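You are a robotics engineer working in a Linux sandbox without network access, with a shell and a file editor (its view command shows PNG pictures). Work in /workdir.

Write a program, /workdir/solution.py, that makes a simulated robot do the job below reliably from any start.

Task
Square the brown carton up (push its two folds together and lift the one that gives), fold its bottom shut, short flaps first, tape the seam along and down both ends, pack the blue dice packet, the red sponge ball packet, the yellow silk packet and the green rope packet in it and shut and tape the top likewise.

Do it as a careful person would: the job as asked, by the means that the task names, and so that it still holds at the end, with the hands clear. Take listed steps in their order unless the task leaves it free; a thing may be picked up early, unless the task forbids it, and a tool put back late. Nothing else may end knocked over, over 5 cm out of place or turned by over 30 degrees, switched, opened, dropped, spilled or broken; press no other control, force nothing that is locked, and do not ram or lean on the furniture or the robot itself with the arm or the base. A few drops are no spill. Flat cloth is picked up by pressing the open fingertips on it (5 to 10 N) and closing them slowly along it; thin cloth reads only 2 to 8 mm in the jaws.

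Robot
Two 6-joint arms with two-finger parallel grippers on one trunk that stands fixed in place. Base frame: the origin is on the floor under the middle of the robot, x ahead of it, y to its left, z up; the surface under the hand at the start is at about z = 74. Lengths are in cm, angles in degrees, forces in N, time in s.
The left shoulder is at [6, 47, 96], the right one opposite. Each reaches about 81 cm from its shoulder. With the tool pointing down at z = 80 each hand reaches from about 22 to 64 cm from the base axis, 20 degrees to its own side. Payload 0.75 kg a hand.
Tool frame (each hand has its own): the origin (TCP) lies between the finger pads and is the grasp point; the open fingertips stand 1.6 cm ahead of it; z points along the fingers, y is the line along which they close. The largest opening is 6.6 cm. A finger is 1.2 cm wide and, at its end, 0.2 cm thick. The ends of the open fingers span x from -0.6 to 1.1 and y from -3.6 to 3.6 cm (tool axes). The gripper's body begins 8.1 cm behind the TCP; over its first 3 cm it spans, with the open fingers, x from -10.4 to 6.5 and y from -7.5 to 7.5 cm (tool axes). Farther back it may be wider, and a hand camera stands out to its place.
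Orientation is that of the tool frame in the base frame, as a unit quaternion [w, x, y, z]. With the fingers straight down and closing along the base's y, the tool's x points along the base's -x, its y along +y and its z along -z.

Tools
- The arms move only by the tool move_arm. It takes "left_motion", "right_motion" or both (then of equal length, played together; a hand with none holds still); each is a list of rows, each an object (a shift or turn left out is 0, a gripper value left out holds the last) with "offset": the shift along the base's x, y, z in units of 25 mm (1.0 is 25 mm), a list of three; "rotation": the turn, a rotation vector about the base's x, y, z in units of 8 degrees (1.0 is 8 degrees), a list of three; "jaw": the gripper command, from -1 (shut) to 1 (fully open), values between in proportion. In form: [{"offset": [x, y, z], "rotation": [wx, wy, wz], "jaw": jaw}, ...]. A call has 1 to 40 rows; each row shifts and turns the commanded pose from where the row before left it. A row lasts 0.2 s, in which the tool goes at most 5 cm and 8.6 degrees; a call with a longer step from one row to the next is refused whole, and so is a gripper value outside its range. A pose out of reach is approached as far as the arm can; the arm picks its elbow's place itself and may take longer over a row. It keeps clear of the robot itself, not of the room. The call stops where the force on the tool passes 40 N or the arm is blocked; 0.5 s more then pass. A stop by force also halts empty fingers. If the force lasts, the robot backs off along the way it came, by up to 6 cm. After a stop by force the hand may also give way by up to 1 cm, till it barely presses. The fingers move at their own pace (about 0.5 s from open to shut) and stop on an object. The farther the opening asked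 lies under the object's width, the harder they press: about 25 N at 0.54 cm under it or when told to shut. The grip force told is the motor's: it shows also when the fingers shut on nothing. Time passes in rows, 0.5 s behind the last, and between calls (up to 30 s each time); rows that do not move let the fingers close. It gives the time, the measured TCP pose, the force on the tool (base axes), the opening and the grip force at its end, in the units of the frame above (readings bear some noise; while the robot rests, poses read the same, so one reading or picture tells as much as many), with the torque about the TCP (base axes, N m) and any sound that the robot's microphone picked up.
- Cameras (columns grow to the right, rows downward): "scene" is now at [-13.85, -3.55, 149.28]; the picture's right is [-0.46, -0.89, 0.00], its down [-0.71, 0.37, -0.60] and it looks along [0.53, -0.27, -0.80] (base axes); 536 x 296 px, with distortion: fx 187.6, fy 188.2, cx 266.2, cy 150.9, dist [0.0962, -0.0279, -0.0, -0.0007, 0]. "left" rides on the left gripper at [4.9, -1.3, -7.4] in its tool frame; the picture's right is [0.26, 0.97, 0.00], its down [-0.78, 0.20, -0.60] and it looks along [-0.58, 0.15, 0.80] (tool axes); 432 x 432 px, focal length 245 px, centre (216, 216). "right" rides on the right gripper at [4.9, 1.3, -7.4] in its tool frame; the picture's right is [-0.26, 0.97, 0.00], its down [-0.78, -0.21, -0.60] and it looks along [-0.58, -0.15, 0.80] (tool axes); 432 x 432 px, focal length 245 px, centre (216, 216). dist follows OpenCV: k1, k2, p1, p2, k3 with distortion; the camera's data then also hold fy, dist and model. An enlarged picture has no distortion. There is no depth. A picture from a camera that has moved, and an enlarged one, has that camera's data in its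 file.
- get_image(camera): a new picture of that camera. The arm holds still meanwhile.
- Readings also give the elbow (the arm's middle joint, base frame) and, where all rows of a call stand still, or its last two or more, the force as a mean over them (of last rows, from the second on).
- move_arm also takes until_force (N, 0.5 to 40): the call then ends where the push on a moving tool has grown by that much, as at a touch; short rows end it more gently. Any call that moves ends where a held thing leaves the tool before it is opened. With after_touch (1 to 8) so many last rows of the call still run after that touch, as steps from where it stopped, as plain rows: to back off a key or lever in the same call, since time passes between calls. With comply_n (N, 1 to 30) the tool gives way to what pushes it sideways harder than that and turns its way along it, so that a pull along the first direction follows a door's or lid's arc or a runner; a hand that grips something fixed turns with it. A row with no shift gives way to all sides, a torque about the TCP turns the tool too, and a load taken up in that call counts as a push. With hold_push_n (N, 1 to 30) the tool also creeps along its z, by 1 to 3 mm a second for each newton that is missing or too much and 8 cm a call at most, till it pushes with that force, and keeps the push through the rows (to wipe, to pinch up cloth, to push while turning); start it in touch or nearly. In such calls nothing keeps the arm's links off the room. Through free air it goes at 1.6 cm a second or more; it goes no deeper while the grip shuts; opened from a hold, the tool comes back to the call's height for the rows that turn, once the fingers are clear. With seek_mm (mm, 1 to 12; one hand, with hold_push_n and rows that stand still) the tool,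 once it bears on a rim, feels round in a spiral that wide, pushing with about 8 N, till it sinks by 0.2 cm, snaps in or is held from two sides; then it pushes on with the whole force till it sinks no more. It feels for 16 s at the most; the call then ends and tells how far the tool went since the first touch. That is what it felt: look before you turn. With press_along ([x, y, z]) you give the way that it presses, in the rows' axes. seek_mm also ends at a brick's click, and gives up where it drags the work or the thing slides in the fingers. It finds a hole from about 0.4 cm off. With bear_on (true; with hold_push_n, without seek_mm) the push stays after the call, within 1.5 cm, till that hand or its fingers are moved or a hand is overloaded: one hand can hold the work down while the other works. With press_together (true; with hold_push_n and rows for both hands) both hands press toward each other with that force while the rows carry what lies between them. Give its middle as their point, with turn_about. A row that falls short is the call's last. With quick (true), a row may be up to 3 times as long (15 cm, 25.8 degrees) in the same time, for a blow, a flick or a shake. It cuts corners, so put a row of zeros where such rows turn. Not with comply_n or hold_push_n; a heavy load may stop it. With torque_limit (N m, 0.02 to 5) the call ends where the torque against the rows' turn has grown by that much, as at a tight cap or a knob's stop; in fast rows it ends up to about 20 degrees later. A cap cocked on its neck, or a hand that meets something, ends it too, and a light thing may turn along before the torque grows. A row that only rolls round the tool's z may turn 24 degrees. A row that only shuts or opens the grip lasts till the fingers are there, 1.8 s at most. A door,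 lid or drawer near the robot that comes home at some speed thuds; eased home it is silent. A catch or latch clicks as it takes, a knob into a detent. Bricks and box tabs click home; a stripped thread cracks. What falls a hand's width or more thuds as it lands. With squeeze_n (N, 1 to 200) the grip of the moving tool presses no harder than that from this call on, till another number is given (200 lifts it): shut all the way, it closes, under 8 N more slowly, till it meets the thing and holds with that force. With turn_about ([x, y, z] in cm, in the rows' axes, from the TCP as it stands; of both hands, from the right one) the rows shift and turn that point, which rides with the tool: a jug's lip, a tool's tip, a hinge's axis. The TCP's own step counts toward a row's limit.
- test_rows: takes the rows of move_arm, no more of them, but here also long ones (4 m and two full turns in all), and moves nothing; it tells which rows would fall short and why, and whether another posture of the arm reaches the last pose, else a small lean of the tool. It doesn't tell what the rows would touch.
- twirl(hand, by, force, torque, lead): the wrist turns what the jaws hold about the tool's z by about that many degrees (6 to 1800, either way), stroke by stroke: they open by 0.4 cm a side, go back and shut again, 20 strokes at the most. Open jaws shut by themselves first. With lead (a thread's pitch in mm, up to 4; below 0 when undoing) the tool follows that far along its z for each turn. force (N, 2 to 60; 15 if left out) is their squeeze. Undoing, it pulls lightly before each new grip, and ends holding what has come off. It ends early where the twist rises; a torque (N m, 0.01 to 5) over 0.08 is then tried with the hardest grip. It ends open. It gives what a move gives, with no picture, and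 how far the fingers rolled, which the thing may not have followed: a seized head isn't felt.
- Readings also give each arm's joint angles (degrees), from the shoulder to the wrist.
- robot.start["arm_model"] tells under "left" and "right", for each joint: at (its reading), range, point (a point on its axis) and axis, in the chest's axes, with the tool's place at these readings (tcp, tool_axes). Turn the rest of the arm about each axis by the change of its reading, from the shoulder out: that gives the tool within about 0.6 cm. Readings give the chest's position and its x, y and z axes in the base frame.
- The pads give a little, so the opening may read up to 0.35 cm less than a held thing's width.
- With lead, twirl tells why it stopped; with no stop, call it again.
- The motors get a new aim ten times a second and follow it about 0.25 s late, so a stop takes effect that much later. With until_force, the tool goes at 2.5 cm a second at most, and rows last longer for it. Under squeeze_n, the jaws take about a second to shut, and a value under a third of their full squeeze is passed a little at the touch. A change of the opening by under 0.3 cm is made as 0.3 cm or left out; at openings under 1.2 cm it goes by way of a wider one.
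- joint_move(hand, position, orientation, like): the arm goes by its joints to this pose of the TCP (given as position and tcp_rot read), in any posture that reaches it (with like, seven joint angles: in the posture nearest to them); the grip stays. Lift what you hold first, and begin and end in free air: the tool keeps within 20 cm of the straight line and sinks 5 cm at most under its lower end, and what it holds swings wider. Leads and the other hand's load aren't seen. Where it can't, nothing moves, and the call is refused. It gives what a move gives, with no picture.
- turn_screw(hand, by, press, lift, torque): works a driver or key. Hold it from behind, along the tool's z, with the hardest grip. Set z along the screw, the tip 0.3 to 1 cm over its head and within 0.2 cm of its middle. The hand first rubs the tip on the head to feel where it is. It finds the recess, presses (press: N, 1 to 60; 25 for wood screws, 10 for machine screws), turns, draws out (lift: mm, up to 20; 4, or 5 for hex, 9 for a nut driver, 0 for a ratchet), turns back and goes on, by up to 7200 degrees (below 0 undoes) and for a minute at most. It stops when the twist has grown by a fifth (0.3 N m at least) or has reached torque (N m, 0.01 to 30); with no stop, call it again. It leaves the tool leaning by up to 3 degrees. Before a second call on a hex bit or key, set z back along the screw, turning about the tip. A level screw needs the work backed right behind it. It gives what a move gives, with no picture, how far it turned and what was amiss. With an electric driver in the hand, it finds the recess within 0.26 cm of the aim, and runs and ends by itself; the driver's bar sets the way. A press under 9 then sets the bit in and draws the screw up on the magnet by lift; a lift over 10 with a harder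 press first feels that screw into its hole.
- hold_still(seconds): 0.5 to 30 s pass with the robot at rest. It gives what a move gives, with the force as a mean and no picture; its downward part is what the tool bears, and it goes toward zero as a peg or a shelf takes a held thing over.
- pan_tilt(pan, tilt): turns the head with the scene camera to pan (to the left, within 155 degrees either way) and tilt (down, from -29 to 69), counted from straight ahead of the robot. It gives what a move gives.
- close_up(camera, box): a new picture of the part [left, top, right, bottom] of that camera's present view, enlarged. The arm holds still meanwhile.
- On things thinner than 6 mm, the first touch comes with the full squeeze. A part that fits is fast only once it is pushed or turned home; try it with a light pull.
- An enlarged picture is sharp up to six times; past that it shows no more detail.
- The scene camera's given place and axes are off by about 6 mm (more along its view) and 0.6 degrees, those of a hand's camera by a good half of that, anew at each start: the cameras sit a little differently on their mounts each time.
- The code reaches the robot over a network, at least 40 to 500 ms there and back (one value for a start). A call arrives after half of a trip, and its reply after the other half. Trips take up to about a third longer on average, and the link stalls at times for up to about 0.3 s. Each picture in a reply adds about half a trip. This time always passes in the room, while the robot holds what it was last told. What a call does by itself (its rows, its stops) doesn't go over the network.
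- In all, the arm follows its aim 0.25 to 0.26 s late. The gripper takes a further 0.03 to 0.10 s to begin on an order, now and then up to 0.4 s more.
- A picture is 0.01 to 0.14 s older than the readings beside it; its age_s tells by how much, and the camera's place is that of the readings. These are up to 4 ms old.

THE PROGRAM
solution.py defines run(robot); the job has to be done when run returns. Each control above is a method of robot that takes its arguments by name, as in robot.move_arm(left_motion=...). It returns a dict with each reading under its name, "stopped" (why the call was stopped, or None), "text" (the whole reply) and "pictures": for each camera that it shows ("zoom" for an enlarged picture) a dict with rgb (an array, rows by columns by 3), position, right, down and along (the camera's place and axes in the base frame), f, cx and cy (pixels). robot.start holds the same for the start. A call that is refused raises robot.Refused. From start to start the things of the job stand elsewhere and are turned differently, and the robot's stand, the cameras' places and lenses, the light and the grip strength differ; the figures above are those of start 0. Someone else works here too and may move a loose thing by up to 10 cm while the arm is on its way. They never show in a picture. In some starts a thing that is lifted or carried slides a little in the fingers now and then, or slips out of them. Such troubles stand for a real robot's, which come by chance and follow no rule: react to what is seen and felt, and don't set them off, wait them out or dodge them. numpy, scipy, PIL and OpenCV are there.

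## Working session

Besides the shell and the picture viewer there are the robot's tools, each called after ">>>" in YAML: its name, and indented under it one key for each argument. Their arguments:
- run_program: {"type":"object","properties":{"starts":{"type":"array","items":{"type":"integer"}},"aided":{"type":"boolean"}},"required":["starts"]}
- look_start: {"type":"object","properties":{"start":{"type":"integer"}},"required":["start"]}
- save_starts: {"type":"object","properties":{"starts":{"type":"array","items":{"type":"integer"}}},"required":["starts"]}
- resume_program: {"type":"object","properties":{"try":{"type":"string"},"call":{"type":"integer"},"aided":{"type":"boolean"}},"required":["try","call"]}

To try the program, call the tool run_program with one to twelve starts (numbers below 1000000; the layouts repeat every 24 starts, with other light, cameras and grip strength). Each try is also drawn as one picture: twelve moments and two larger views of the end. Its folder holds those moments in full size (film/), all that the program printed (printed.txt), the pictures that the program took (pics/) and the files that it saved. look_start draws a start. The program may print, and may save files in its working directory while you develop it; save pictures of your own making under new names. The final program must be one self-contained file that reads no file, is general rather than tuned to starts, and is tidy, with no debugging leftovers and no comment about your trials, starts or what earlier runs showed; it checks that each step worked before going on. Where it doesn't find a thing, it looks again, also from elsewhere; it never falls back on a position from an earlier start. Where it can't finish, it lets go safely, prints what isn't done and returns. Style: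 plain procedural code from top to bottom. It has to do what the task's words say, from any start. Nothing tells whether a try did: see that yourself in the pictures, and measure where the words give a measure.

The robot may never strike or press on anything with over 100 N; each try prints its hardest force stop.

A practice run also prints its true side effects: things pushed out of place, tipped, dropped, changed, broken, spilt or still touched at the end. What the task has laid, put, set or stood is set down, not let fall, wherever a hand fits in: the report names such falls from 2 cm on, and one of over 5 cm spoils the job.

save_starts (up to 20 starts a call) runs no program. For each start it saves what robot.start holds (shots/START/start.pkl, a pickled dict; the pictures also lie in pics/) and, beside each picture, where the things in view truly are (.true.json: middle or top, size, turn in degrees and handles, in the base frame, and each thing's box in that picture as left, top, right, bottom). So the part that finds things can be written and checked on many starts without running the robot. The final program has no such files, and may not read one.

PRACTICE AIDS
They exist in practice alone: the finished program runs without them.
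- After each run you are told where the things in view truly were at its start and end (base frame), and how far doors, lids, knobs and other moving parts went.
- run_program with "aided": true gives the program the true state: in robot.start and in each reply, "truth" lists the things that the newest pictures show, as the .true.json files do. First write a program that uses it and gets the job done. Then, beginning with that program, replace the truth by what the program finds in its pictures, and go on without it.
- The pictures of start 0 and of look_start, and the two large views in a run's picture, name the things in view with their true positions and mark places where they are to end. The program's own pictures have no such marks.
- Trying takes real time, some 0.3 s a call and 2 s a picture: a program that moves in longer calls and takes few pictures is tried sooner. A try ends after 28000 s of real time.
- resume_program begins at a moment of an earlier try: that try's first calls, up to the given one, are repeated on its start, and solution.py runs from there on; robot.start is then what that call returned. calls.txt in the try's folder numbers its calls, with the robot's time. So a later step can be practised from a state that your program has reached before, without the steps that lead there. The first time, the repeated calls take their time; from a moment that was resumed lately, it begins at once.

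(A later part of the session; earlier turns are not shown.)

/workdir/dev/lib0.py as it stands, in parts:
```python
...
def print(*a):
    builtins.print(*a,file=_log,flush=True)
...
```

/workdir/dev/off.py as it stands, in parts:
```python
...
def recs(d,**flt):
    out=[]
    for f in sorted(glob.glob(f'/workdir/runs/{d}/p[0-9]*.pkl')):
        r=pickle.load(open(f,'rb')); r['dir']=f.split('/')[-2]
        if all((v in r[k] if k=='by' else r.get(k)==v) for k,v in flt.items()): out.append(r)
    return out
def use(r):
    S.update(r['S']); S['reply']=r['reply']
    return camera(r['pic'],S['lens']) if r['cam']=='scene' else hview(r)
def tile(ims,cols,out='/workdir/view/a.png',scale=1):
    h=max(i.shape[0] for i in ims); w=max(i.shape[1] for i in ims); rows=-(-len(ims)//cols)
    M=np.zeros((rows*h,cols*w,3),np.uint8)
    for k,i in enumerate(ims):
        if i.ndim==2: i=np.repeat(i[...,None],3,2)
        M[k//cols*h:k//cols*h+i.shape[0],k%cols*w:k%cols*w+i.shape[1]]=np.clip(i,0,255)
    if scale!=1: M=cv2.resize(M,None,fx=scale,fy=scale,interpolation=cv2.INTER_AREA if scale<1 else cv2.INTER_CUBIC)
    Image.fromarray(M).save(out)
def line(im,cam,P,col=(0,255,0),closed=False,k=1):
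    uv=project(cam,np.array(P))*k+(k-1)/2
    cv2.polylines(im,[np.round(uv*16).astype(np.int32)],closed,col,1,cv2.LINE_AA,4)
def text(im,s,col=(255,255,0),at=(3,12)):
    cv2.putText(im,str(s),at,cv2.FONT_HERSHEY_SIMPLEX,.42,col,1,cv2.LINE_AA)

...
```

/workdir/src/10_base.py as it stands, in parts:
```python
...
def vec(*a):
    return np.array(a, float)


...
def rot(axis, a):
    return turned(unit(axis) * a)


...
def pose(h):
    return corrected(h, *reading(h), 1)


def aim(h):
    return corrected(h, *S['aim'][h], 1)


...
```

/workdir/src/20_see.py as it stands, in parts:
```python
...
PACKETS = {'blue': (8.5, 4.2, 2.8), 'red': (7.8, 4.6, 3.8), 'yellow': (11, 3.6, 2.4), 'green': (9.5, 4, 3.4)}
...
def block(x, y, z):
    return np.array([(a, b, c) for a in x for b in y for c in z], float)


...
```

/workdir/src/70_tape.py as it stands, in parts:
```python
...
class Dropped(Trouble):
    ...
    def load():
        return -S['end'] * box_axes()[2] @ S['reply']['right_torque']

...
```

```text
truly, at the end (base frame, cm): brown carton middle [32.5, -16.4, 79.2], turned 93.0 degrees; red sponge ball packet middle [43.3, -9.4, 76.6], turned 90.0 degrees; yellow silk packet middle [43.6, -20.2, 75.9], turned -87.0 degrees; green rope packet middle [37.6, -10.1, 76.4], turned 88.0 degrees; brown carton right top flap middle [39.5, -4.8, 87.7], turned to -0.8 degrees (shut 90.0, open 0.0); brown carton right wall middle [39.6, -4.8, 79.2], turned to 90.0 degrees (shut 90.0, open 0.0); brown carton front top flap middle [31.1, -16.5, 87.9], turned to -20.6 degrees (shut 90.0, open 0.0); brown carton back top flap middle [49.5, -15.5, 87.7], turned to -26.0 degrees (shut 90.0, open 0.0); stock tray middle [52.7, 13.4, 74.6], turned -100.0 degrees; brown carton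 back wall middle [47.8, -15.6, 79.2], turned to 90.0 degrees (shut 90.0, open 0.0); brown carton left top flap middle [40.7, -27.2, 87.7], turned to 0.0 degrees (shut 90.0, open 0.0); brown carton back bottom flap middle [44.0, -15.8, 74.2], turned to 90.2 degrees (shut 90.0, open 0.0); brown carton left wall middle [40.7, -27.2, 79.2], turned to 90.0 degrees (shut 90.0, open 0.0)
truly, parts that move: brown carton left bottom flap turns from 90 (shut) to 0 (open) degrees: 0 at the start, 0 to 169.7 on the way, 89.9 at the end; brown carton front bottom flap turns from 90 (shut) to 0 (open) degrees: 0 at the start, -4.2 to 91.4 on the way, 90.2 at the end; brown carton left wall turns from 90 (shut) to 0 (open) degrees: 2 at the start, 2 to 135 on the way, 90 at the end; brown carton back bottom flap turns from 90 (shut) to 0 (open) degrees: 0 at the start, -4.9 to 91.4 on the way, 90.2 at the end; brown carton back wall turns from 90 (shut) to 0 (open) degrees: 178 at the start, 45 to 178 on the way, 90 at the end; brown carton left top flap turns from 90 (shut) to 0 (open) degrees: 0 at the start, 0 to 0 on the way, 0 at the end; brown carton front top flap turns from 90 (shut) to 0 (open) degrees: 0 at the start, -57.1 to 4.6 on the way, -20.6 at the end; brown carton back top flap turns from 90 (shut) to 0 (open) degrees: 0 at the start, -53.1 to 4.5 on the way, -26 at the end

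start 15: the program ran to its end; ended at 738 s after 386 calls; force stops 0; side effects: post carton back bottom is still touched; post carton front bottom is still touched; picture: runs/139_start15/film.png
truly, at the start (base frame, cm): blue dice packet middle [34.6, 15.5, 76.0], turned -94.0 degrees; brown carton inside top [40.4, -18.8, 81.8], turned 16.0 degrees; red sponge ball packet middle [41.8, 20.2, 76.5], turned -99.0 degrees; yellow silk packet middle [47.7, 14.4, 75.8], turned -95.0 degrees; green rope packet middle [54.3, 17.6, 76.3], turned -100.0 degrees; brown carton left bottom flap middle [38.1, -23.6, 74.8], turned to 0.0 degrees (shut 90.0, open 0.0); brown carton front bottom flap middle [41.5, -23.0, 74.2], turned to 0.0 degrees (shut 90.0, open 0.0); brown carton left wall middle [35.8, -15.4, 74.8], turned to 2.0 degrees (shut 90.0, open 0.0); brown carton left top flap middle [33.5, -7.2, 74.8], turned to 0.0 degrees (shut 90.0, open 0.0); brown carton back bottom flap middle [56.0, -19.0, 75.1], turned to 0.0 degrees (shut 90.0, open 0.0); brown carton front top flap middle [36.8, -5.9, 74.2], turned to 0.0 degrees (shut 90.0, open 0.0); brown carton back wall middle [53.6, -10.4, 75.1], turned to 178.0 degrees (shut 90.0, open 0.0); brown carton back top flap middle [51.2, -1.9, 75.1], turned to 0.0 degrees (shut 90.0, open 0.0); red tape gun middle [48.3, -48.2, 76.9], turned 16.0 degrees; stock tray middle [44.4, 16.8, 74.6], turned -97.0 degrees
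truly, at the end (base frame, cm): brown carton middle [37.8, -24.6, 86.6], turned -9.0 degrees; blue dice packet middle [34.6, 15.5, 76.0], turned -94.0 degrees; brown carton inside top [39.1, -17.0, 91.1], turned -9.0 degrees; red sponge ball packet middle [41.7, 15.1, 76.5], turned -103.0 degrees; yellow silk packet middle [47.7, 14.4, 75.8], turned -95.0 degrees; green rope packet middle [54.3, 17.6, 76.3], turned -100.0 degrees; brown carton front bottom flap middle [38.4, -20.8, 91.7], turned to 90.4 degrees (shut 90.0, open 0.0); brown carton left bottom flap middle [31.6, -15.7, 91.0], turned to 94.5 degrees (shut 90.0, open 0.0); brown carton back bottom flap middle [39.3, -13.1, 91.7], turned to 90.5 degrees (shut 90.0, open 0.0); brown carton left wall middle [27.9, -15.2, 86.6], turned to 91.2 degrees (shut 90.0, open 0.0); brown carton right bottom flap middle [46.2, -18.3, 91.2], turned to 92.4 degrees (shut 90.0, open 0.0); brown carton back wall middle [40.0, -9.4, 86.6], turned to 88.8 degrees (shut 90.0, open 0.0); brown carton right wall middle [49.9, -18.8, 86.6], turned to 91.2 degrees (shut 90.0, open 0.0); brown carton left top flap middle [27.9, -15.2, 78.1], turned to 0.0 degrees (shut 90.0, open 0.0); brown carton front top flap middle [37.8, -24.5, 77.8], turned to 1.5 degrees (shut 90.0, open 0.0); brown carton back top flap middle [40.0, -9.4, 77.8], turned to 0.9 degrees (shut 90.0, open 0.0)
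truly, parts that move: brown carton left bottom flap turns from 90 (shut) to 0 (open) degrees: 0 at the start, 0 to 170 on the way, 94.5 at the end; brown carton front bottom flap turns from 90 (shut) to 0 (open) degrees: 0 at the start, -1.9 to 90.4 on the way, 90.4 at the end; brown carton left wall turns from 90 (shut) to 0 (open) degrees: 2 at the start, 2 to 135 on the way, 91.2 at the end; brown carton left top flap turns from 90 (shut) to 0 (open) degrees: 0 at the start, 0 to 0 on the way, 0 at the end; brown carton back bottom flap turns from 90 (shut) to 0 (open) degrees: 0 at the start, -12.5 to 90.5 on the way, 90.5 at the end; brown carton front top flap turns from 90 (shut) to 0 (open) degrees: 0 at the start, -0.4 to 3.5 on the way, 1.5 at the end; brown carton back wall turns from 90 (shut) to 0 (open) degrees: 178 at the start, 45 to 178 on the way, 88.8 at the end; brown carton back top flap turns from 90 (shut) to 0 (open) degrees: 0 at the start, -0.3 to 2.2 on the way, 0.9 at the end

start 16: the program ran to its end; ended at 1968 s after 1108 calls; force stops 1, the hardest at 47 N; side effects: none; picture: runs/139_start16/film.png
truly, at the start (base frame, cm): brown carton middle [45.5, -17.3, 74.2], turned -57.0 degrees; blue dice packet middle [35.0, 7.6, 76.0], turned -84.0 degrees; brown carton inside top [41.8, -19.7, 81.8], turned -57.0 degrees; red sponge ball packet middle [41.2, 13.4, 76.5], turned -89.0 degrees; yellow silk packet middle [48.0, 8.7, 75.8], turned -85.0 degrees; green rope packet middle [54.0, 13.0, 76.3], turned -90.0 degrees; stock tray middle [44.3, 10.5, 74.6], turned -87.0 degrees; brown carton left bottom flap middle [36.5, -18.9, 74.8], turned to 0.0 degrees (shut 90.0, open 0.0); brown carton front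 bottom flap middle [38.1, -22.1, 74.2], turned to 0.0 degrees (shut 90.0, open 0.0); brown carton back bottom flap middle [46.3, -34.7, 75.1], turned to 0.0 degrees (shut 90.0, open 0.0); brown carton left wall middle [43.6, -14.3, 74.8], turned to 2.0 degrees (shut 90.0, open 0.0); brown carton back wall middle [53.7, -29.8, 75.1], turned to 178.0 degrees (shut 90.0, open 0.0); brown carton left top flap middle [50.7, -9.7, 74.8], turned to 0.0 degrees (shut 90.0, open 0.0); brown carton front top flap middle [53.0, -12.4, 74.2], turned to 0.0 degrees (shut 90.0, open 0.0); brown carton back top flap middle [61.2, -25.0, 75.1], turned to 0.0 degrees (shut 90.0, open 0.0); red tape gun middle [51.9, -51.3, 76.9], turned 10.0 degrees
truly, at the end (base frame, cm): brown carton middle [38.5, -23.2, 79.2], turned 167.0 degrees; green rope packet middle [33.8, -17.8, 76.4], turned 168.0 degrees; brown carton front top flap middle [39.4, -19.5, 84.3], turned to 90.0 degrees (shut 90.0, open 0.0); red tape gun middle [51.5, -51.6, 76.9], turned 10.0 degrees; brown carton right top flap middle [33.0, -14.0, 83.9], turned to 90.0 degrees (shut 90.0, open 0.0); brown carton left top flap middle [47.4, -17.4, 83.9], turned to 90.0 degrees (shut 90.0, open 0.0)
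truly, parts that move: brown carton left bottom flap turns from 90 (shut) to 0 (open) degrees: 0 at the start, 0 to 172 on the way, 89.7 at the end; brown carton front bottom flap turns from 90 (shut) to 0 (open) degrees: 0 at the start, -3.1 to 91.1 on the way, 90 at the end; brown carton back bottom flap turns from 90 (shut) to 0 (open) degrees: 0 at the start, -2.8 to 91 on the way, 90 at the end; brown carton left wall turns from 90 (shut) to 0 (open) degrees: 2 at the start, 2 to 135 on the way, 89.3 at the end; brown carton back wall turns from 90 (shut) to 0 (open) degrees: 178 at the start, 45 to 178 on the way, 90.7 at the end; brown carton left top flap turns from 90 (shut) to 0 (open) degrees: 0 at the start, -0.1 to 146.5 on the way, 90 at the end; brown carton front top flap turns from 90 (shut) to 0 (open) degrees: 0 at the start, -57 to 90.4 on the way, 90 at the end; brown carton back top flap turns from 90 (shut) to 0 (open) degrees: 0 at the start, -53.6 to 90.4 on the way, 90.3 at the end
```

```bash
cd /workdir; python3 dev/sm.py 139 | cut -c1-170 | grep -v "held thing left the tool.*call move" | grep -v "^   [a-z0-9]*: {" | head -150
```

```text
== 139_start2 square:87 stand:146 short:161 long:267 tape:301 flip:475 pack:528
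   flip [503] STOP row 3 (right hand): at 40 N call move
   pack [680] right sees yellow [37.5 -5.6 75.2] 115 err [1.8 -3.7] -3
   pack [742] TROUBLE I cannot get the yellow packet into the box
== 139_start5 square:86 stand:147 short:162 long:237 tape:271 flip:520 pack:573
   tape (-1,F)F
   pack [725] right sees yellow [38.6 -6. 75.2] 120 err [2.7 -3.6] -2
   pack [777] left sees green [61.2 13.1 76.3] 87 err [0.4 -5.3] 3
   pack [821] TROUBLE I cannot get the green packet into the box
== 139_start6 square:86 stand:205 short:220 long:382 tape:416 flip:735 pack:788 short2:1009 long2:1097 tape2:1156 end:1458
   tuck [345] STOP row 3 (right hand): at 43 N call move
   tape (-1,F)F
   tape [640] >> right row 2 (row 2: joint 5 at its end ; short by 0.6 cm and 0.0 degrees) / heard: rip
== 139_start8 square:87 stand:162 short:177 long:283 tape:317 flip:494 pack:547 short2:768 long2:856 tape2:915
   pack [731] MOVED stock tray [39.4 16.3 75.1] [40.6, 16.1, 74.6] hand 16 ['pick', 'shift', 'move', 'call']
   tuck2 [852] MOVED red sponge ball packet [34.2 -10.9 76.6] [35.2, -11.0, 76.6] hand 7 ['tuck_short_flaps', 'tuck', 'move', 'call']
   tuck2 [852] MOVED yellow silk packet [43.9 -13.9 75.9] [44.9, -14.0, 75.9] hand 13 ['tuck_short_flaps', 'tuck', 'move', 'call']
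   tape2 (1,F)F
   tape2 [1314] TROUBLE the tape does not stick all the way
== 139_start9 square:86 stand:141 short:156 long:231 tape:265 flip:512 pack:565 short2:786 long2:874 tape2:933 end:1130
   tape [388] gun near [57.9 -61.1 76.9] 8 err [1.8 0.3] 0
   tape (-1,F)F
   flip [541] STOP row 3 (left hand): at 40 N call move
   tuck2 [870] MOVED blue dice packet [44.5 -24.2 76.1] [45.7, -24.3, 76.1] hand 15 ['tuck_short_flaps', 'tuck', 'move', 'call']
   tuck2 [870] MOVED red sponge ball packet [34.6 -15.4 76.7] [35.8, -15.5, 76.7] hand 6 ['tuck_short_flaps', 'tuck', 'move', 'call']
   tuck2 [870] MOVED yellow silk packet [44.8 -17.6 76. ] [46.0, -17.8, 76.0] hand 14 ['tuck_short_flaps', 'tuck', 'move', 'call']
   tuck2 [870] MOVED green rope packet [33.8 -22. 76.4] [35.0, -22.1, 76.4] hand 7 ['tuck_short_flaps', 'tuck', 'move', 'call']
== 139_start10 square:87 stand:144 short:159 long:265 tape:299
   survey [65] yellow [59.4 4.8 75.8] 77 err [0.3 -0.6] -11
   survey [67] green [65.4 8.4 76.3] 89 err [-0.2 -0.6] 6
   tape [391] box [46.6 -10.6 91.6] -2 fit 0.23 err [16.3 11.2] 27 skew -2/-4 [90 90 90 90] [90 90 90 90] TILT 84
   tape [392] box [46.5 -10.6 91.6] -2 fit 0.28 err [16.2 11.2] 27 skew -1/-4 [90 90 90 90] [90 90 90 90] TILT 84
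   tape [394] box [46.5 -10.7 91.6] -1 fit 0.23 err [16.2 11.1] 28 skew -2/-4 [90 90 89 90] [90 90 90 90] TILT 84
   tape [395] box [46.5 -10.6 91.6] -2 fit 0.27 err [16.2 11.2] 27 skew -1/-4 [90 90 90 90] [90 90 90 90] TILT 84
   tape [395] TROUBLE I cannot find the box as it should stand now
== 139_start11 square:86 stand:146 short:161 long:236 tape:270 flip:588 pack:641 short2:885
   tape (-1,F)F
   tape [507] MOVED red tape gun [54.6 -47. 78. ] [54.7, -47.6, 76.9] hand 10 ['let_gun_go', 'jaws', 'move', 'call']
   pack [792] MOVED yellow silk packet [44.7 -27.5 76. ] [46.3, -22.4, 75.9] hand 23 ['pick', 'follow', 'move', 'call']
   pack [792] MOVED green rope packet [37.7 -18.7 76.5] [38.0, -16.2, 76.5] hand 14 ['pick', 'follow', 'move', 'call']
   pack [807] MOVED red sponge ball packet [44.7 -17.1 80.8] [45.0, -21.0, 81.0] hand 2 ['set_down', 'jaws', 'move', 'call']
   pack [880] MOVED blue dice packet [38.9 -29.2 77.3] [38.6, -29.3, 76.2] hand 2 ['set_down', 'jaws', 'move', 'call']
   pack [881] MOVED red sponge ball packet [43.2 -21.8 80.9] [39.9, -22.7, 80.3] hand 6 ['set_down', 'shift', 'move', 'call']
   pack [882] MOVED red sponge ball packet [39.9 -22.7 80.3] [38.4, -24.0, 79.1] hand 16 ['put_in', 'shift', 'move', 'call']
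   short2 [913] MOVED blue dice packet [36.1 -22. 76.1] [36.0, -20.9, 76.1] hand 16 ['push_short_flaps', 'follow', 'move', 'call']
   short2 [913] MOVED red sponge ball packet [36.7 -16.6 79.1] [36.6, -15.6, 79.1] hand 16 ['push_short_flaps', 'follow', 'move', 'call']
   short2 [913] MOVED yellow silk packet [42.5 -17.6 75.9] [42.4, -16.5, 75.9] hand 17 ['push_short_flaps', 'follow', 'move', 'call']
   short2 [913] MOVED green rope packet [35.7 -9.7 76.4] [35.6, -8.7, 76.4] hand 16 ['push_short_flaps', 'follow', 'move', 'call']
   short2 [957] MOVED red sponge ball packet [37.1 -15.4 79. ] [36.9, -14.4, 79.0] hand 14 ['push_short_flaps', 'follow', 'move', 'call']
   short2 [1011] TROUBLE the short flaps do not stay folded
== 139_start12 square:87 stand:204 short:219 long:294 tape:328 flip:572 pack:625
   tape (-1,F)F
   flip [598] STOP row 4 (right hand): at 40 N call move
   pack [799] left sees green NOT FOUND
   pack [843] TROUBLE I cannot get the green packet into the box
== 139_start13 square:86 stand:191 short:206 long:312 tape:346
   tape (-1,F)F
   tape [725] MOVED red tape gun [49.2 -55.2 77.7] [49.1, -55.8, 76.9] hand 10 ['let_gun_go', 'jaws', 'move', 'call']
   tape [735] TROUBLE the tape does not stick all the way
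== 139_start14 square:87 stand:206 short:221 long:308 tape:342 flip:633 pack:686 short2:958
    [17] MOVED red sponge ball packet [49.9 19.4 76.5] [48.2, 12.5, 76.5] hand 27 ['calibrate', 'travel', 'move', 'call']
   tape (1,T)F
   tape (-1,F)F
   flip [660] STOP row 3 (right hand): at 46 N call move
   pack [866] MOVED stock tray [52. 15.6 74.6] [51.8, 14.3, 74.6] hand 13 ['pick', 'follow', 'move', 'call']
   pack [877] >> left row 5 (row 5: joint 4, 6 at its end ; short by 2.9 cm and 1.0 degrees)
   pack [881] STOP row 19 (right hand): at 40 N call move
   pack [890] >> right row 1 (row 1: the arm would meet the other arm; short by 2.9 cm and 0.0 degrees)
   pack [891] MOVED blue dice packet [38.3 -27.5 76.1] [40.4, -33.0, 76.1] hand 38 ['park', 'travel', 'move', 'call']
   pack [891] MOVED red sponge ball packet [44.3 -14.8 76.7] [43.7, -19.4, 76.6] hand 31 ['park', 'travel', 'move', 'call']
   pack [891] MOVED yellow silk packet [45. -25.5 75.9] [46.6, -29.7, 75.9] hand 40 ['park', 'travel', 'move', 'call']
   pack [953] MOVED green rope packet [37.9 -16.2 79.3] [37.6, -15.8, 76.4] hand 2 ['set_down', 'jaws', 'move', 'call']
   short2 [988] >> left row 2 (row 2: joint 4 at its end ; short by 3.6 cm and 5.0 degrees)
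   short2 [998] >> left row 2 (row 2: joint 4 at its end ; short by 3.5 cm and 5.0 degrees) / right row 2 (row 2: joint 5 at its end ; short by 1.9 cm 
   short2 [1009] TROUBLE the short flaps do not stay folded
== 139_start15 square:68 stand:190 short:205 long:280 tape:314
    [17] MOVED red sponge ball packet [41.8 20.2 76.5] [41.7, 15.1, 76.5] hand 21 ['calibrate', 'travel', 'move', 'call']
   tape [334] >> heard: thud
   tape [386] TROUBLE I cannot lay the fallen tape gun back
== 139_start16 square:68 stand:157 short:172 long:290 tape:324 flip:502 pack:555 short2:782 long2:870 tape2:929 end:1108
   flip [530] STOP row 3 (right hand): at 47 N call move
   pack [578] MOVED red sponge ball packet [41.2 13.4 76.5] [40.8, 7.3, 76.5] hand 9 ['pick', 'travel', 'move', 'call']
   tuck2 [854] MOVED green rope packet [35.5 -18.5 76.4] [34.5, -18.6, 76.4] hand 14 ['tuck_short_flaps', 'tuck', 'move', 'call']
   tuck2 [866] MOVED blue dice packet [44.7 -20.6 76.1] [45.7, -20.7, 76.1] hand 15 ['tuck_short_flaps', 'tuck', 'move', 'call']
   tuck2 [866] MOVED yellow silk packet [44.5 -13.6 75.9] [45.5, -13.8, 75.9] hand 14 ['tuck_short_flaps', 'tuck', 'move', 'call']
   tape2 [1096] MOVED red tape gun [51.5 -51. 77.8] [51.5, -51.6, 76.9] hand 10 ['let_gun_go', 'jaws', 'move', 'call']
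```

```bash
cd /workdir && for s in 2 5 12; do echo == $s; awk '/ck pack/{f=1} f' runs/139_start$s/log.txt | cut -c1-110 | awk -v s=$s '/yellow|green|STOP|>>/' | tail -22; done
```

```text
== 2
[674] yellow [35.6 -1.8 75.2] 119 err [-0.1  0.1] 1
[676] right sees yellow [35.7 -1.6 75.2] 119 err [-0.   0.3] 1
[680] right sees yellow [37.5 -5.6 75.2] 115 err [ 1.8 -3.7] -3
[684] yellow [35.6 -1.8 75.2] 119 err [-0.1  0.1] 1
[686] right sees yellow [35.6 -1.7 75.2] 119 err [-0.1  0.2] 1
[690] right sees yellow [37.6 -5.7 75.2] 115 err [ 1.9 -3.8] -3
[694] yellow [35.6 -1.8 75.2] 119 err [-0.1  0.1] 1
[696] right sees yellow [35.6 -1.7 75.2] 120 err [-0.1  0.2] 2
[700] right sees yellow [37.6 -5.7 75.2] 115 err [ 1.9 -3.8] -3
[704] yellow [35.6 -1.8 75.2] 119 err [-0.1  0.1] 1
[706] right sees yellow [35.6 -1.7 75.2] 119 err [-0.1  0.2] 1
[710] right sees yellow [37.6 -5.5 75.2] 115 err [ 1.9 -3.6] -3
[714] yellow [35.6 -1.8 75.2] 119 err [-0.1  0.1] 1
[716] right sees yellow [35.6 -1.7 75.2] 119 err [-0.1  0.2] 1
[720] right sees yellow [37.6 -5.7 75.2] 115 err [ 1.9 -3.8] -3
[724] yellow [35.6 -1.8 75.2] 119 err [-0.1  0.1] 1
[726] right sees yellow [35.6 -1.7 75.2] 117 err [-0.1  0.2] -1
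[730] right sees yellow [37.6 -5.5 75.2] 115 err [ 1.9 -3.6] -3
[734] yellow [35.6 -1.8 75.2] 119 err [-0.1  0.1] 1
[736] right sees yellow [35.6 -1.7 75.2] 119 err [-0.1  0.2] 1
[740] right sees yellow [37.6 -5.7 75.2] 115 err [ 1.9 -3.8] -3
[742] TROUBLE I cannot get the yellow packet into the box
== 5
[741] right sees yellow [36.2 -2.4 75.2] 123 err [0.4 0. ] 1
[745] right sees yellow [38.6 -6.  75.2] 120 err [ 2.7 -3.6] -2
[749] yellow [36.  -2.6 75.2] 122 err [ 0.1 -0.2] 0
[751] right sees yellow [36.4 -2.4 75.2] 122 err [0.5 0. ] 0
[755] right sees yellow [36.4 -2.4 75.2] 122 err [0.5 0. ] 0
[775] green [61.  18.  76.3] 83 err [ 0.2 -0.4] -1
[777] left sees green [61.2 13.1 76.3] 87 err [ 0.4 -5.3] 3
[781] green [61.  18.  76.3] 83 err [ 0.2 -0.4] -1
[783] left sees green [61.4 13.9 76.3] 88 err [ 0.6 -4.5] 4
[787] green [61.  18.  76.3] 83 err [ 0.2 -0.4] -1
[789] left sees green [61.1 13.5 76.3] 85 err [ 0.3 -4.9] 1
[793] green [61.  18.  76.3] 83 err [ 0.2 -0.4] -1
[795] left sees green [61.2 13.2 76.3] 87 err [ 0.4 -5.2] 3
[799] green [61.  18.  76.3] 83 err [ 0.2 -0.4] -1
[801] left sees green [61.2 13.1 76.3] 87 err [ 0.4 -5.3] 3
[805] green [61.  18.  76.3] 83 err [ 0.2 -0.4] -1
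[807] left sees green [61.2 14.8 76.3] 85 err [ 0.4 -3.6] 1
[811] green [61.  18.  76.3] 83 err [ 0.2 -0.4] -1
[813] left sees green [61.1 13.5 76.3] 84 err [ 0.3 -4.9] 0
[817] green [61.  18.  76.3] 83 err [ 0.2 -0.4] -1
[819] left sees green [61.2 14.8 76.3] 85 err [ 0.4 -3.6] 1
[821] TROUBLE I cannot get the green packet into the box
== 12
[749] left sees yellow [52.1  7.  75.8] 94 err [-1.1  1.2] -1
[753] left sees yellow [52.4  5.6 75.8] 95 err [-0.8 -0.2] 0
[771] yellow [ 35.1 -12.9  75.2] 117 err [-1.1 -0.1] 0
[773] right sees yellow [ 35.2 -12.9  75.2] 117 err [-1.  -0.1] 0
[777] right sees yellow [ 35.5 -13.5  75.2] 116 err [-0.7 -0.7] -1
[797] green [58.3  9.9 76.3] 93 err [-1.  -0.2] 3
[799] left sees green NOT FOUND
[803] green [58.3  9.9 76.3] 93 err [-1.  -0.2] 3
[805] left sees green NOT FOUND
[809] green [58.3  9.9 76.3] 93 err [-1.  -0.2] 3
[811] left sees green NOT FOUND
[815] green [58.3  9.9 76.3] 93 err [-1.  -0.2] 3
[817] left sees green NOT FOUND
[821] green [58.4  9.9 76.3] 93 err [-0.9 -0.2] 3
[823] left sees green NOT FOUND
[827] green [58.3  9.9 76.3] 93 err [-1.  -0.2] 3
[829] left sees green NOT FOUND
[833] green [58.3  9.9 76.3] 93 err [-1.  -0.2] 3
[835] left sees green NOT FOUND
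[839] green [58.4  9.9 76.3] 93 err [-0.9 -0.2] 3
[841] left sees green NOT FOUND
[843] TROUBLE I cannot get the green packet into the box
```

```bash
cd /workdir && cat dev/tl.py dev/off.py; cat dev/sm.py | head -40
```

```text
import sys
exec(open('/workdir/dev/off.py').read())
# usage: tl.py run first last cols [scale]
R=[r for r in recs(sys.argv[1]) if int(sys.argv[2])<=r['n']<=int(sys.argv[3])]
ims=[]
for r in R:
    im=r['pic']['rgb'].copy(); text(im,f"{r['dir']} {r['n']} {r['by'][1] if len(r['by'])>1 else ''} {r['by'][2] if len(r['by'])>2 else ''}"); ims.append(im)
tile(ims,int(sys.argv[4]),scale=float(sys.argv[5]) if len(sys.argv)>5 else 1)
print(len(ims), ims[0].shape)
# offline helpers
import sys,glob,pickle,os,io
sys.path.insert(0,'/workdir/dev')
for _f in sorted(glob.glob('/workdir/src/*.py')): exec(compile(open(_f).read(),_f,'exec'))
np.set_printoptions(precision=2,suppress=True,linewidth=200)
from PIL import Image
def recs(d,**flt):
    out=[]
    for f in sorted(glob.glob(f'/workdir/runs/{d}/p[0-9]*.pkl')):
        r=pickle.load(open(f,'rb')); r['dir']=f.split('/')[-2]
        if all((v in r[k] if k=='by' else r.get(k)==v) for k,v in flt.items()): out.append(r)
    return out
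def use(r):
    S.update(r['S']); S['reply']=r['reply']
    return camera(r['pic'],S['lens']) if r['cam']=='scene' else hview(r)
def tile(ims,cols,out='/workdir/view/a.png',scale=1):
    h=max(i.shape[0] for i in ims); w=max(i.shape[1] for i in ims); rows=-(-len(ims)//cols)
    M=np.zeros((rows*h,cols*w,3),np.uint8)
    for k,i in enumerate(ims):
        if i.ndim==2: i=np.repeat(i[...,None],3,2)
        M[k//cols*h:k//cols*h+i.shape[0],k%cols*w:k%cols*w+i.shape[1]]=np.clip(i,0,255)
    if scale!=1: M=cv2.resize(M,None,fx=scale,fy=scale,interpolation=cv2.INTER_AREA if scale<1 else cv2.INTER_CUBIC)
    Image.fromarray(M).save(out)
def line(im,cam,P,col=(0,255,0),closed=False,k=1):
    uv=project(cam,np.array(P))*k+(k-1)/2
    cv2.polylines(im,[np.round(uv*16).astype(np.int32)],closed,col,1,cv2.LINE_AA,4)
def text(im,s,col=(255,255,0),at=(3,12)):
    cv2.putText(im,str(s),at,cv2.FONT_HERSHEY_SIMPLEX,.42,col,1,cv2.LINE_AA)

def offcal(R):
    global look_at
    keep=look_at; views=[]
    for r in R:
        h=r['tag'] if r['tag'] in HANDS else None
        if 'sight' in r['by']: h=min(HANDS,key=lambda h:abs(r['reply'][h+'_position'][2]-89))
        if h:
            cam=use(r); look_at=lambda *a:cam; views.append(sight(h))
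    look_at=keep
    return fit_errors(views)

def tgun(r):
    g = r['T']['red tape gun']; G = vec(*g['centre']); d = G - vec(*g['handles'][0]); y = -pose('right')[1][:, 1]
    n = unit(np.cross(d, y)); gx = rot(n, -np.degrees(np.arctan2(1.8, 9.3))) @ unit(d); gy = np.cross(n, gx)
    return G, np.column_stack([gx, gy, n])

def tgun2(r):
    g = r['T']['red tape gun']; G = vec(*g['centre']); d = unit(G - vec(*g['handles'][0])); n0 = tgun(r)[1][:, 2]
    n = min((rot(d, a) @ n0 for a in np.arange(-25, 25, 0.25)), key=lambda n: abs(n[2] - cosd(g['tilt'])))
    gx = rot(n, -np.degrees(np.arctan2(1.8, 9.3))) @ d
    return G, np.column_stack([gx, np.cross(n, gx), n])

def hview(r):
    global call
    keep=call; call=lambda *a,**k:{'pictures':{r['cam']:r['pic']}}
    try: return hand_view(r['cam']) if 'offsets' in S else r['pic']
    finally: call=keep
import sys,re,glob,os
# compact summary of the anomalies in runs
pat=sys.argv[1] if len(sys.argv)>1 else sorted(glob.glob('/workdir/runs/*'))[-1].split('/')[-1][:3]
for d in sorted(glob.glob(f'/workdir/runs/{pat}*'),key=lambda d:(d.split('/')[-1][:3],int(d.split('start')[-1]))):
    if not os.path.exists(d+'/log.txt'): print(d,'no log'); continue
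    out=[]; stage=''; count={}
    def flush():
        many={k:v for k,v in count.items() if v>{'flat':2,'push_folds':1,'box':{'square':1,'stand':1,'short':2,'tuck':2,'long':2,'tape':4,'flip':1,'flare':1,'pack':2,'short2':2,'tuck2':2,'long2':2,'tape2':4}.get(stage,1),'sees':16,'wall':2,'gun':3}.get(k,99)}
        if many: out.append(f'{stage}: {many}')
        count.clear()
    for l in open(d+'/log.txt'):
        l=re.sub(' +',' ',l.strip()).replace('[ ','['); m=re.match(r'\[(\d+)\] (.*)',l)
        if not m: continue
        n,t=m.groups(); k=t.split()[0] if t.split() else ''
        if t.startswith('#### ck'): flush(); stage=t.split()[2]; last=n; continue
        if ' sees ' in t: k='sees'
        if t.startswith('gun near'): k='gun near'
        count[k]=count.get(k,0)+1
        bad=k in('STOP','TROUBLE','MOVED','!!') or 'NOT FOUND' in t or 'gun moved' in t or 'TILT' in t or ('heard' in t and 'snap' not in t and not (stage=='flip' and 'thud' in t)) or (k=='push_folds' and 'None' in t)
        e=re.search(r'short by ([\d.]+) cm and ([\d.]+)',t)
        if e and (float(e[1])>2.5 or float(e[2])>5): bad=True
        e=re.search(r'err \[(\S+) (\S+) ?\] (-?\d+)',t)
        if e and (max(abs(float(e[1])),abs(float(e[2])))>1.6 or abs(int(e[3]))>5): bad=True
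        if k=='is_taped': count.setdefault('T',0); out.append(f"{stage} {t[9:].replace(' ','').replace('True','T').replace('False','F')}") if (t.endswith('False') and (not t.startswith('is_taped (-1') or count.get('wall',0)>1)) else None
        if k=='cal' and float(t.split()[-1])>0.4: bad=True
        if bad: out.append(f'{stage} [{n}] {t[:135]}')
    flush()
    ends=re.findall(r'\[(\d+)\] #### ck (\w+)',open(d+'/log.txt').read())
    print('==',d.split('/')[-1],' '.join(f'{b}:{a}' for a,b in ends if len(sys.argv)>2 or b in('square','stand','short','long','tape','flip','pack','short2','long2','tape2','end')))
    seen=set()
    for o in out:
        key=re.sub(r'[-\d.]+','',o)
        if key in seen and 'box' not in o: continue
        seen.add(key); print('  ',o)
    pr=open(d+'/printed.txt').read().strip() if os.path.exists(d+'/printed.txt') else ''
    if 'Traceback' in pr or 'Stopped' in pr: print('   PRINTED',pr[-400:])
```

```bash
cd /workdir && cat > dev/pk.py <<'E'
import sys
exec(open('/workdir/dev/off.py').read())
# usage: pk.py run:call ...   hand views with the true packet drawn
ims=[]
for a in sys.argv[1:]:
    d,n=a.split(':'); r=pickle.load(open(glob.glob(f'/workdir/runs/{d}/p{int(n):04d}.pkl')[0],'rb')); cam=use(r); im=cam['rgb'].copy()
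    for k,t in r['T'].items():
        if 'packet' in k:
            nm=k.split()[0]; L,W,H=PACKETS[nm]; c=vec(*t['centre'])
            P=c+block((-L/2,L/2),(-W/2,W/2),(H/2,))[[0,1,3,2]]@rot(Z,t['yaw']).T
            if (((P-cam['place'])@cam['axes'])[:,2]>1).all(): line(im,cam,P,(255,0,255),True)
    text(im,a); ims.append(im)
    if r['cam']!='scene': print(a,r['cam'],pose(r['cam'])[0],np.round(r['reply'][r['cam']+'_joint angles']),'aim',aim(r['cam'])[0])
tile(ims,3 if len(ims)>4 else 2)
E
python3 dev/pk.py 139_start2:676 139_start2:680 139_start5:777 139_start12:799
```

```text
139_start2:676 right [35.35 -2.52 83.55] [ 59.  48.   0.  58.  -8.  80. -58.] aim [35.95 -2.42 84.37]
139_start2:680 right [34.86 -0.43 80.63] [ 61.  54.   0.  52.  -8.  81. -57.] aim [35.34 -0.18 81.19]
139_start5:777 left [61.47 25.51 80.85] [  9.  60.   0.  49.  41.  75. -98.] aim [61.64 25.52 81.55]
139_start12:799 left [57.4  17.18 81.06] [ 18.  50.   0.  69.  48.  52. -95.] aim [57.61 17.35 81.55]
```

View /workdir/view/a.png

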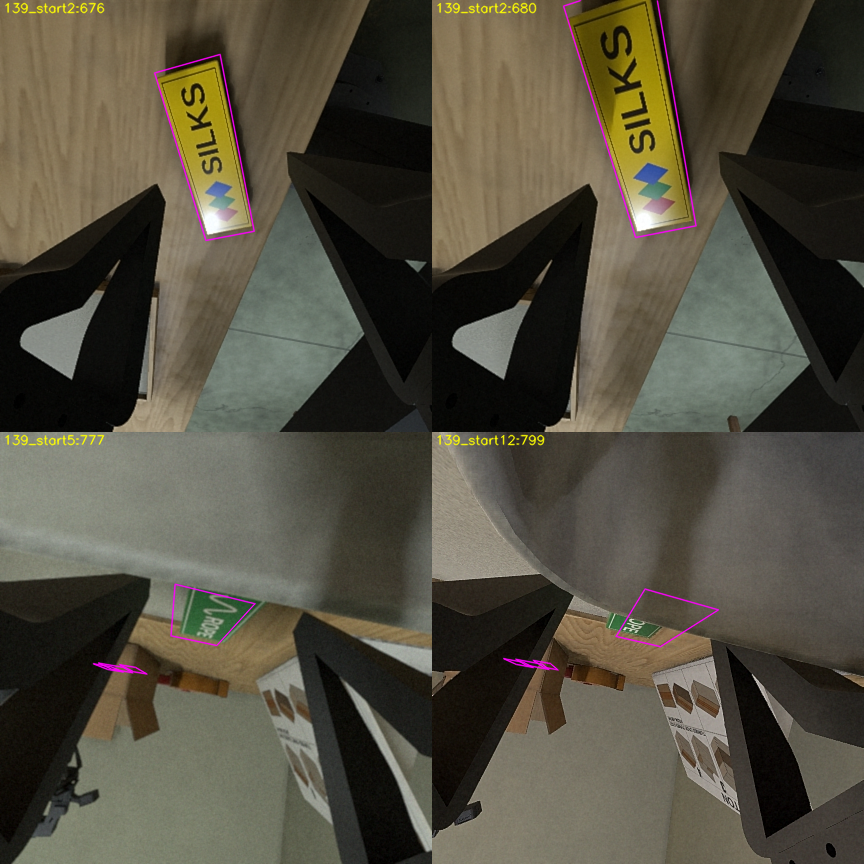

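```bash
cd /workdir && python3 - <<'E'
import json,glob,numpy as np
for s in range(24):
    T={}
    for f in glob.glob(f'shots/{s}/**/*.true.json',recursive=True):
        j=json.load(open(f)); 
        for t in (j if isinstance(j,list) else j.get('things',j.get('truth',[]))): T[t['name']]=t
    import pickle
    for f in sorted(glob.glob(f'runs/*_start{s}/ck_*.pkl'))[-3:]:
        T.update({k:v for k,v in pickle.load(open(f,'rb'))[1]['T'].items() if k not in T})
    b=[t for k,t in T.items() if 'basket' in k]; sh=[t for k,t in T.items() if 't-shirt' in k]
    tr=T.get('stock tray',{})
    print(s,'tray',tr.get('centre'),tr.get('yaw'),'basket',[(t['centre'],t.get('size')) for t in b],[t['centre'] for t in sh], ' '.join(f"{k[0]}{t['centre'][:2]}" for k,t in T.items() if 'packet' in k and t['centre'][0]>55))
print(tr, b)
E
python3 - <<'E'
exec(open('/workdir/dev/off.py').read())
ims=[]
for s in (5,12,14,2):
    r=recs(f'139_start{s}',stage='survey')[0]; im=r['pic']['rgb'].copy(); text(im,s); ims.append(im)
tile(ims,2)
E
```

```text
0 tray [40.7, 5.8, 74.6] -99.0 basket [([65.0, 33.0, 78.2], [30.0, 23.0, 8.5])] [[64.4, 32.6, 79.0]] 
1 tray [49.9, 15.8, 74.6] 1.0 basket [([65.0, 43.0, 78.2], [30.0, 23.0, 8.5])] [[64.4, 42.6, 79.0]] 
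2 tray [50.1, 24.5, 74.6] -85.0 basket [] [[69.4, 52.6, 79.0]] g[59.7, 27.4]
3 tray [48.2, 15.8, 74.6] 102.0 basket [([65.0, 43.0, 78.2], [30.0, 23.0, 8.5])] [[64.4, 42.7, 79.0]] b[56.9, 20.3]
4 tray [48.3, 14.0, 74.6] 0.0 basket [([60.0, 43.0, 78.2], [30.0, 23.0, 8.5])] [[59.4, 42.7, 79.0]] 
5 tray [50.1, 17.6, 74.6] -96.0 basket [([70.0, 43.0, 78.2], [30.0, 23.0, 8.5])] [[69.4, 42.6, 79.0]] g[60.0, 18.6]
6 tray [44.1, 19.8, 74.6] 175.0 basket [([65.0, 48.0, 78.2], [30.0, 23.0, 8.5])] [[64.4, 47.6, 79.0]] 
7 tray [48.9, 9.8, 74.6] 89.0 basket [([65.0, 38.0, 78.2], [30.0, 23.0, 8.5])] [[64.4, 37.7, 79.0]] b[58.5, 12.1]
8 tray [40.3, 16.4, 74.6] -97.0 basket [([60.0, 43.0, 78.2], [30.0, 23.0, 8.5])] [[59.4, 42.7, 79.0]] 
9 tray [53.0, 4.0, 74.6] 101.0 basket [([70.8, 32.2, 78.2], [30.0, 23.0, 8.5])] [[69.9, 31.8, 79.0]] b[61.9, 8.3] r[56.8, 1.5]
10 tray [55.7, 7.6, 74.6] -94.0 basket [([75.0, 33.0, 78.2], [30.0, 23.0, 8.5])] [[74.4, 32.7, 79.0]] y[59.1, 5.4] g[65.6, 9.0]
11 tray [52.0, 18.0, 74.6] 77.0 basket [([70.0, 48.0, 78.2], [30.0, 23.0, 8.5])] [[69.4, 47.6, 79.0]] b[61.8, 18.2]
12 tray [49.5, 7.6, 74.6] -87.0 basket [([70.0, 33.0, 78.2], [30.0, 23.0, 8.5])] [[69.4, 32.7, 79.0]] g[59.1, 10.1]
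13 tray [39.2, 13.1, 74.6] 105.0 basket [([60.0, 43.0, 78.2], [30.0, 23.0, 8.5])] [[59.4, 42.7, 79.0]] 
14 tray [52.0, 15.7, 74.6] -105.0 basket [([65.0, 43.0, 78.2], [30.0, 23.0, 8.5])] [[64.4, 42.6, 79.0]] g[62.0, 15.1]
15 tray [44.4, 16.8, 74.6] -97.0 basket [([65.0, 43.0, 78.2], [30.0, 23.0, 8.5])] [[64.4, 42.7, 79.0]] 
16 tray [44.3, 10.5, 74.6] -87.0 basket [([65.0, 38.0, 78.2], [30.0, 23.0, 8.5])] [[64.4, 37.6, 79.0]] 
17 tray [43.0, 10.0, 74.6] 102.0 basket [([60.0, 38.0, 78.2], [30.0, 23.0, 8.5])] [[59.4, 37.6, 79.0]] 
18 tray [50.1, 20.9, 74.6] 102.0 basket [] [[64.4, 47.6, 79.0]] b[58.9, 25.4]
19 tray [37.3, 14.0, 74.6] -3.0 basket [([65.0, 33.0, 78.2], [30.0, 23.0, 8.5])] [[64.4, 32.6, 79.0]] 
20 tray [39.7, 13.8, 74.6] -90.0 basket [] [] 
21 tray [43.7, 21.3, 74.6] -89.0 basket [([60.0, 53.0, 78.2], [30.0, 23.0, 8.5])] [[59.4, 52.6, 79.0]] 
22 tray [39.0, 17.5, 74.6] -90.0 basket [] [[59.4, 42.7, 79.0]] 
23 tray [45.4, 18.6, 74.6] -91.0 basket [] [] g[55.2, 20.5]
{'name': 'stock tray', 'centre': [45.4, 18.6, 74.6], 'size': [21.0, 27.0, 1.3], 'yaw': -91.0, 'tilt': 0, 'foot_top_z': [74.0, 75.3], 'box': [120, 0, 331, 243]} []
```

View /workdir/view/a.png

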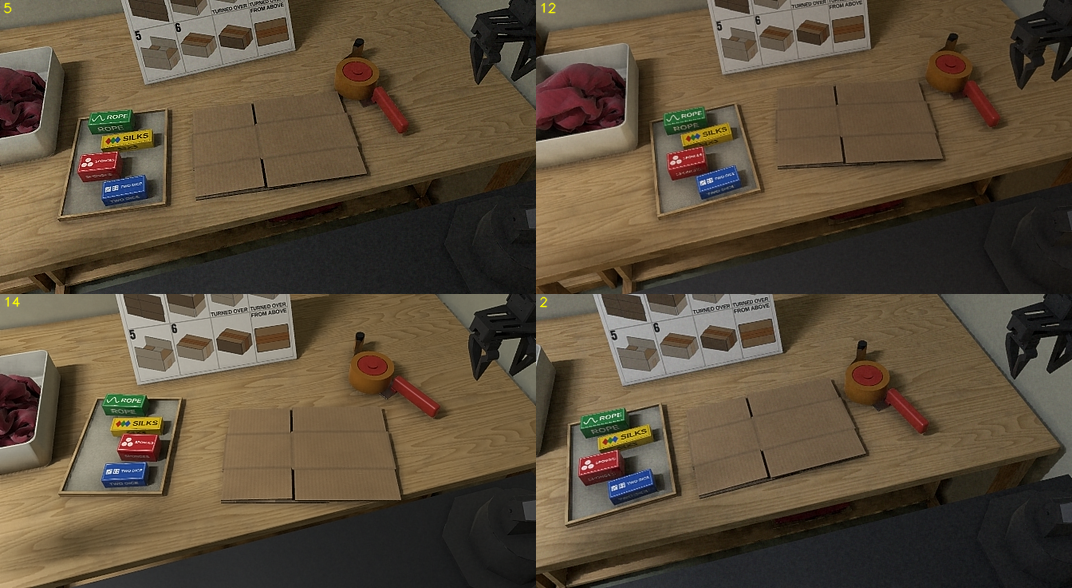

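```bash
cd /workdir && awk '/ck pack/{f=1} f' runs/139_start11/log.txt | cut -c1-130 | sed -n '1,4p;24,52p'; python3 dev/tl.py '139_start11' 780 800 3 0.7
```

```text
[641] #### ck pack t=1145.7
[661] box [ 42.1 -23.3  84.3] -86 fit 0.94 err [0.7 0.2] -0 skew -2/-1 [ -1  -1 -32 -24] [  0   0 -27 -24]
[663] green [42.6 18.5 76.3] 71 err [0.6 0.2] -3
[665] left sees green [42.4 18.1 76.3] 72 err [ 0.4 -0.2] -2
[813] blue [62.4 18.4 76. ] 80 err [0.6 0.2] 0
[815] left sees blue [62.2 17.5 76. ] 80 err [ 0.4 -0.7] 0
[819] left sees blue [62.4 17.7 76. ] 80 err [ 0.6 -0.5] 0
[821]   >> left row 2 (row 2: joint 2 at its end ; short by 1.0 cm and 0.0 degrees)
[832]   >> left row 1 (row 1: the arm can't take that pose from this posture; short by 1.0 cm and 0.0 degrees)
[836] blue [38.2 -3.9 75.4] 122 err [0.5 0. ] 0
[838] left sees blue [38.5 -4.4 75.4] 121 err [ 0.8 -0.5] -1
[842] left sees blue [38.5 -4.2 75.4] 122 err [ 0.8 -0.3] 0
[860] blue [36.7 -1.5 75.4] 124 err [ 0.5 -0. ] 0
[862] right sees blue [37.  -1.4 75.4] 122 err [0.8 0.1] -2
[866] right sees blue [37.3 -1.9 75.4] 123 err [ 1.1 -0.4] -1
[880]   MOVED blue dice packet [ 38.9 -29.2  77.3] [38.6, -29.3, 76.2] hand 2 ['set_down', 'jaws', 'move', 'call']
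[881]   MOVED red sponge ball packet [ 43.2 -21.8  80.9] [39.9, -22.7, 80.3] hand 6 ['set_down', 'shift', 'move', 'call']
[882]   MOVED red sponge ball packet [ 39.9 -22.7  80.3] [38.4, -24.0, 79.1] hand 16 ['put_in', 'shift', 'move', 'call']
[885] box [ 42.4 -22.7  84.3] -81 fit 0.87 err [ 0.9 -0.1] -0 skew -2/-2 [  0  -2 -34 -33] [ -1  78 -27 -32]
[885]      T blue dice packet [38.4, -29.3, 76.1] yaw=97.0 tilt=1
[885]      T red sponge ball packet [38.4, -24.0, 79.1] yaw=-173.0 tilt=144
[885]      T yellow silk packet [44.2, -24.3, 75.9] yaw=92.0 tilt=3
[885]      T green rope packet [36.6, -17.3, 76.4] yaw=-83.0 tilt=1
[885] #### ck short2 t=1539.1
[905] box [ 40.8 -15.6  84.3] -87 fit 0.84 err [1.  0.1] 0 skew -1/-1 [  0  -2 -35 -28] [ -1  -2 -26 -24]
[913]   MOVED blue dice packet [ 36.1 -22.   76.1] [36.0, -20.9, 76.1] hand 16 ['push_short_flaps', 'follow', 'move', 'call']
[913]   MOVED red sponge ball packet [ 36.7 -16.6  79.1] [36.6, -15.6, 79.1] hand 16 ['push_short_flaps', 'follow', 'move', 'call'
[913]   MOVED yellow silk packet [ 42.5 -17.6  75.9] [42.4, -16.5, 75.9] hand 17 ['push_short_flaps', 'follow', 'move', 'call']
[913]   MOVED green rope packet [35.7 -9.7 76.4] [35.6, -8.7, 76.4] hand 16 ['push_short_flaps', 'follow', 'move', 'call']
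[915]   MOVED red sponge ball packet [ 36.6 -15.   79.1] [36.4, -14.0, 79.1] hand 14 ['push_short_flaps', 'follow', 'move', 'call'
[915]   MOVED yellow silk packet [ 42.3 -16.   75.9] [42.2, -15.0, 75.9] hand 16 ['push_short_flaps', 'follow', 'move', 'call']
[926] box [ 39.7 -10.   84.3] -86 fit 0.91 err [0.6 0.1] 1 skew -1/-1 [  3  77 -36 -27] [  1  77 -36 -24]
[927] box [39.8 -9.9 84.3] -86 fit 0.92 err [0.8 0.2] 1 skew -1/-1 [  3  78 -38 -27] [  1  78 -38 -24]
4 (294, 536, 3)
```

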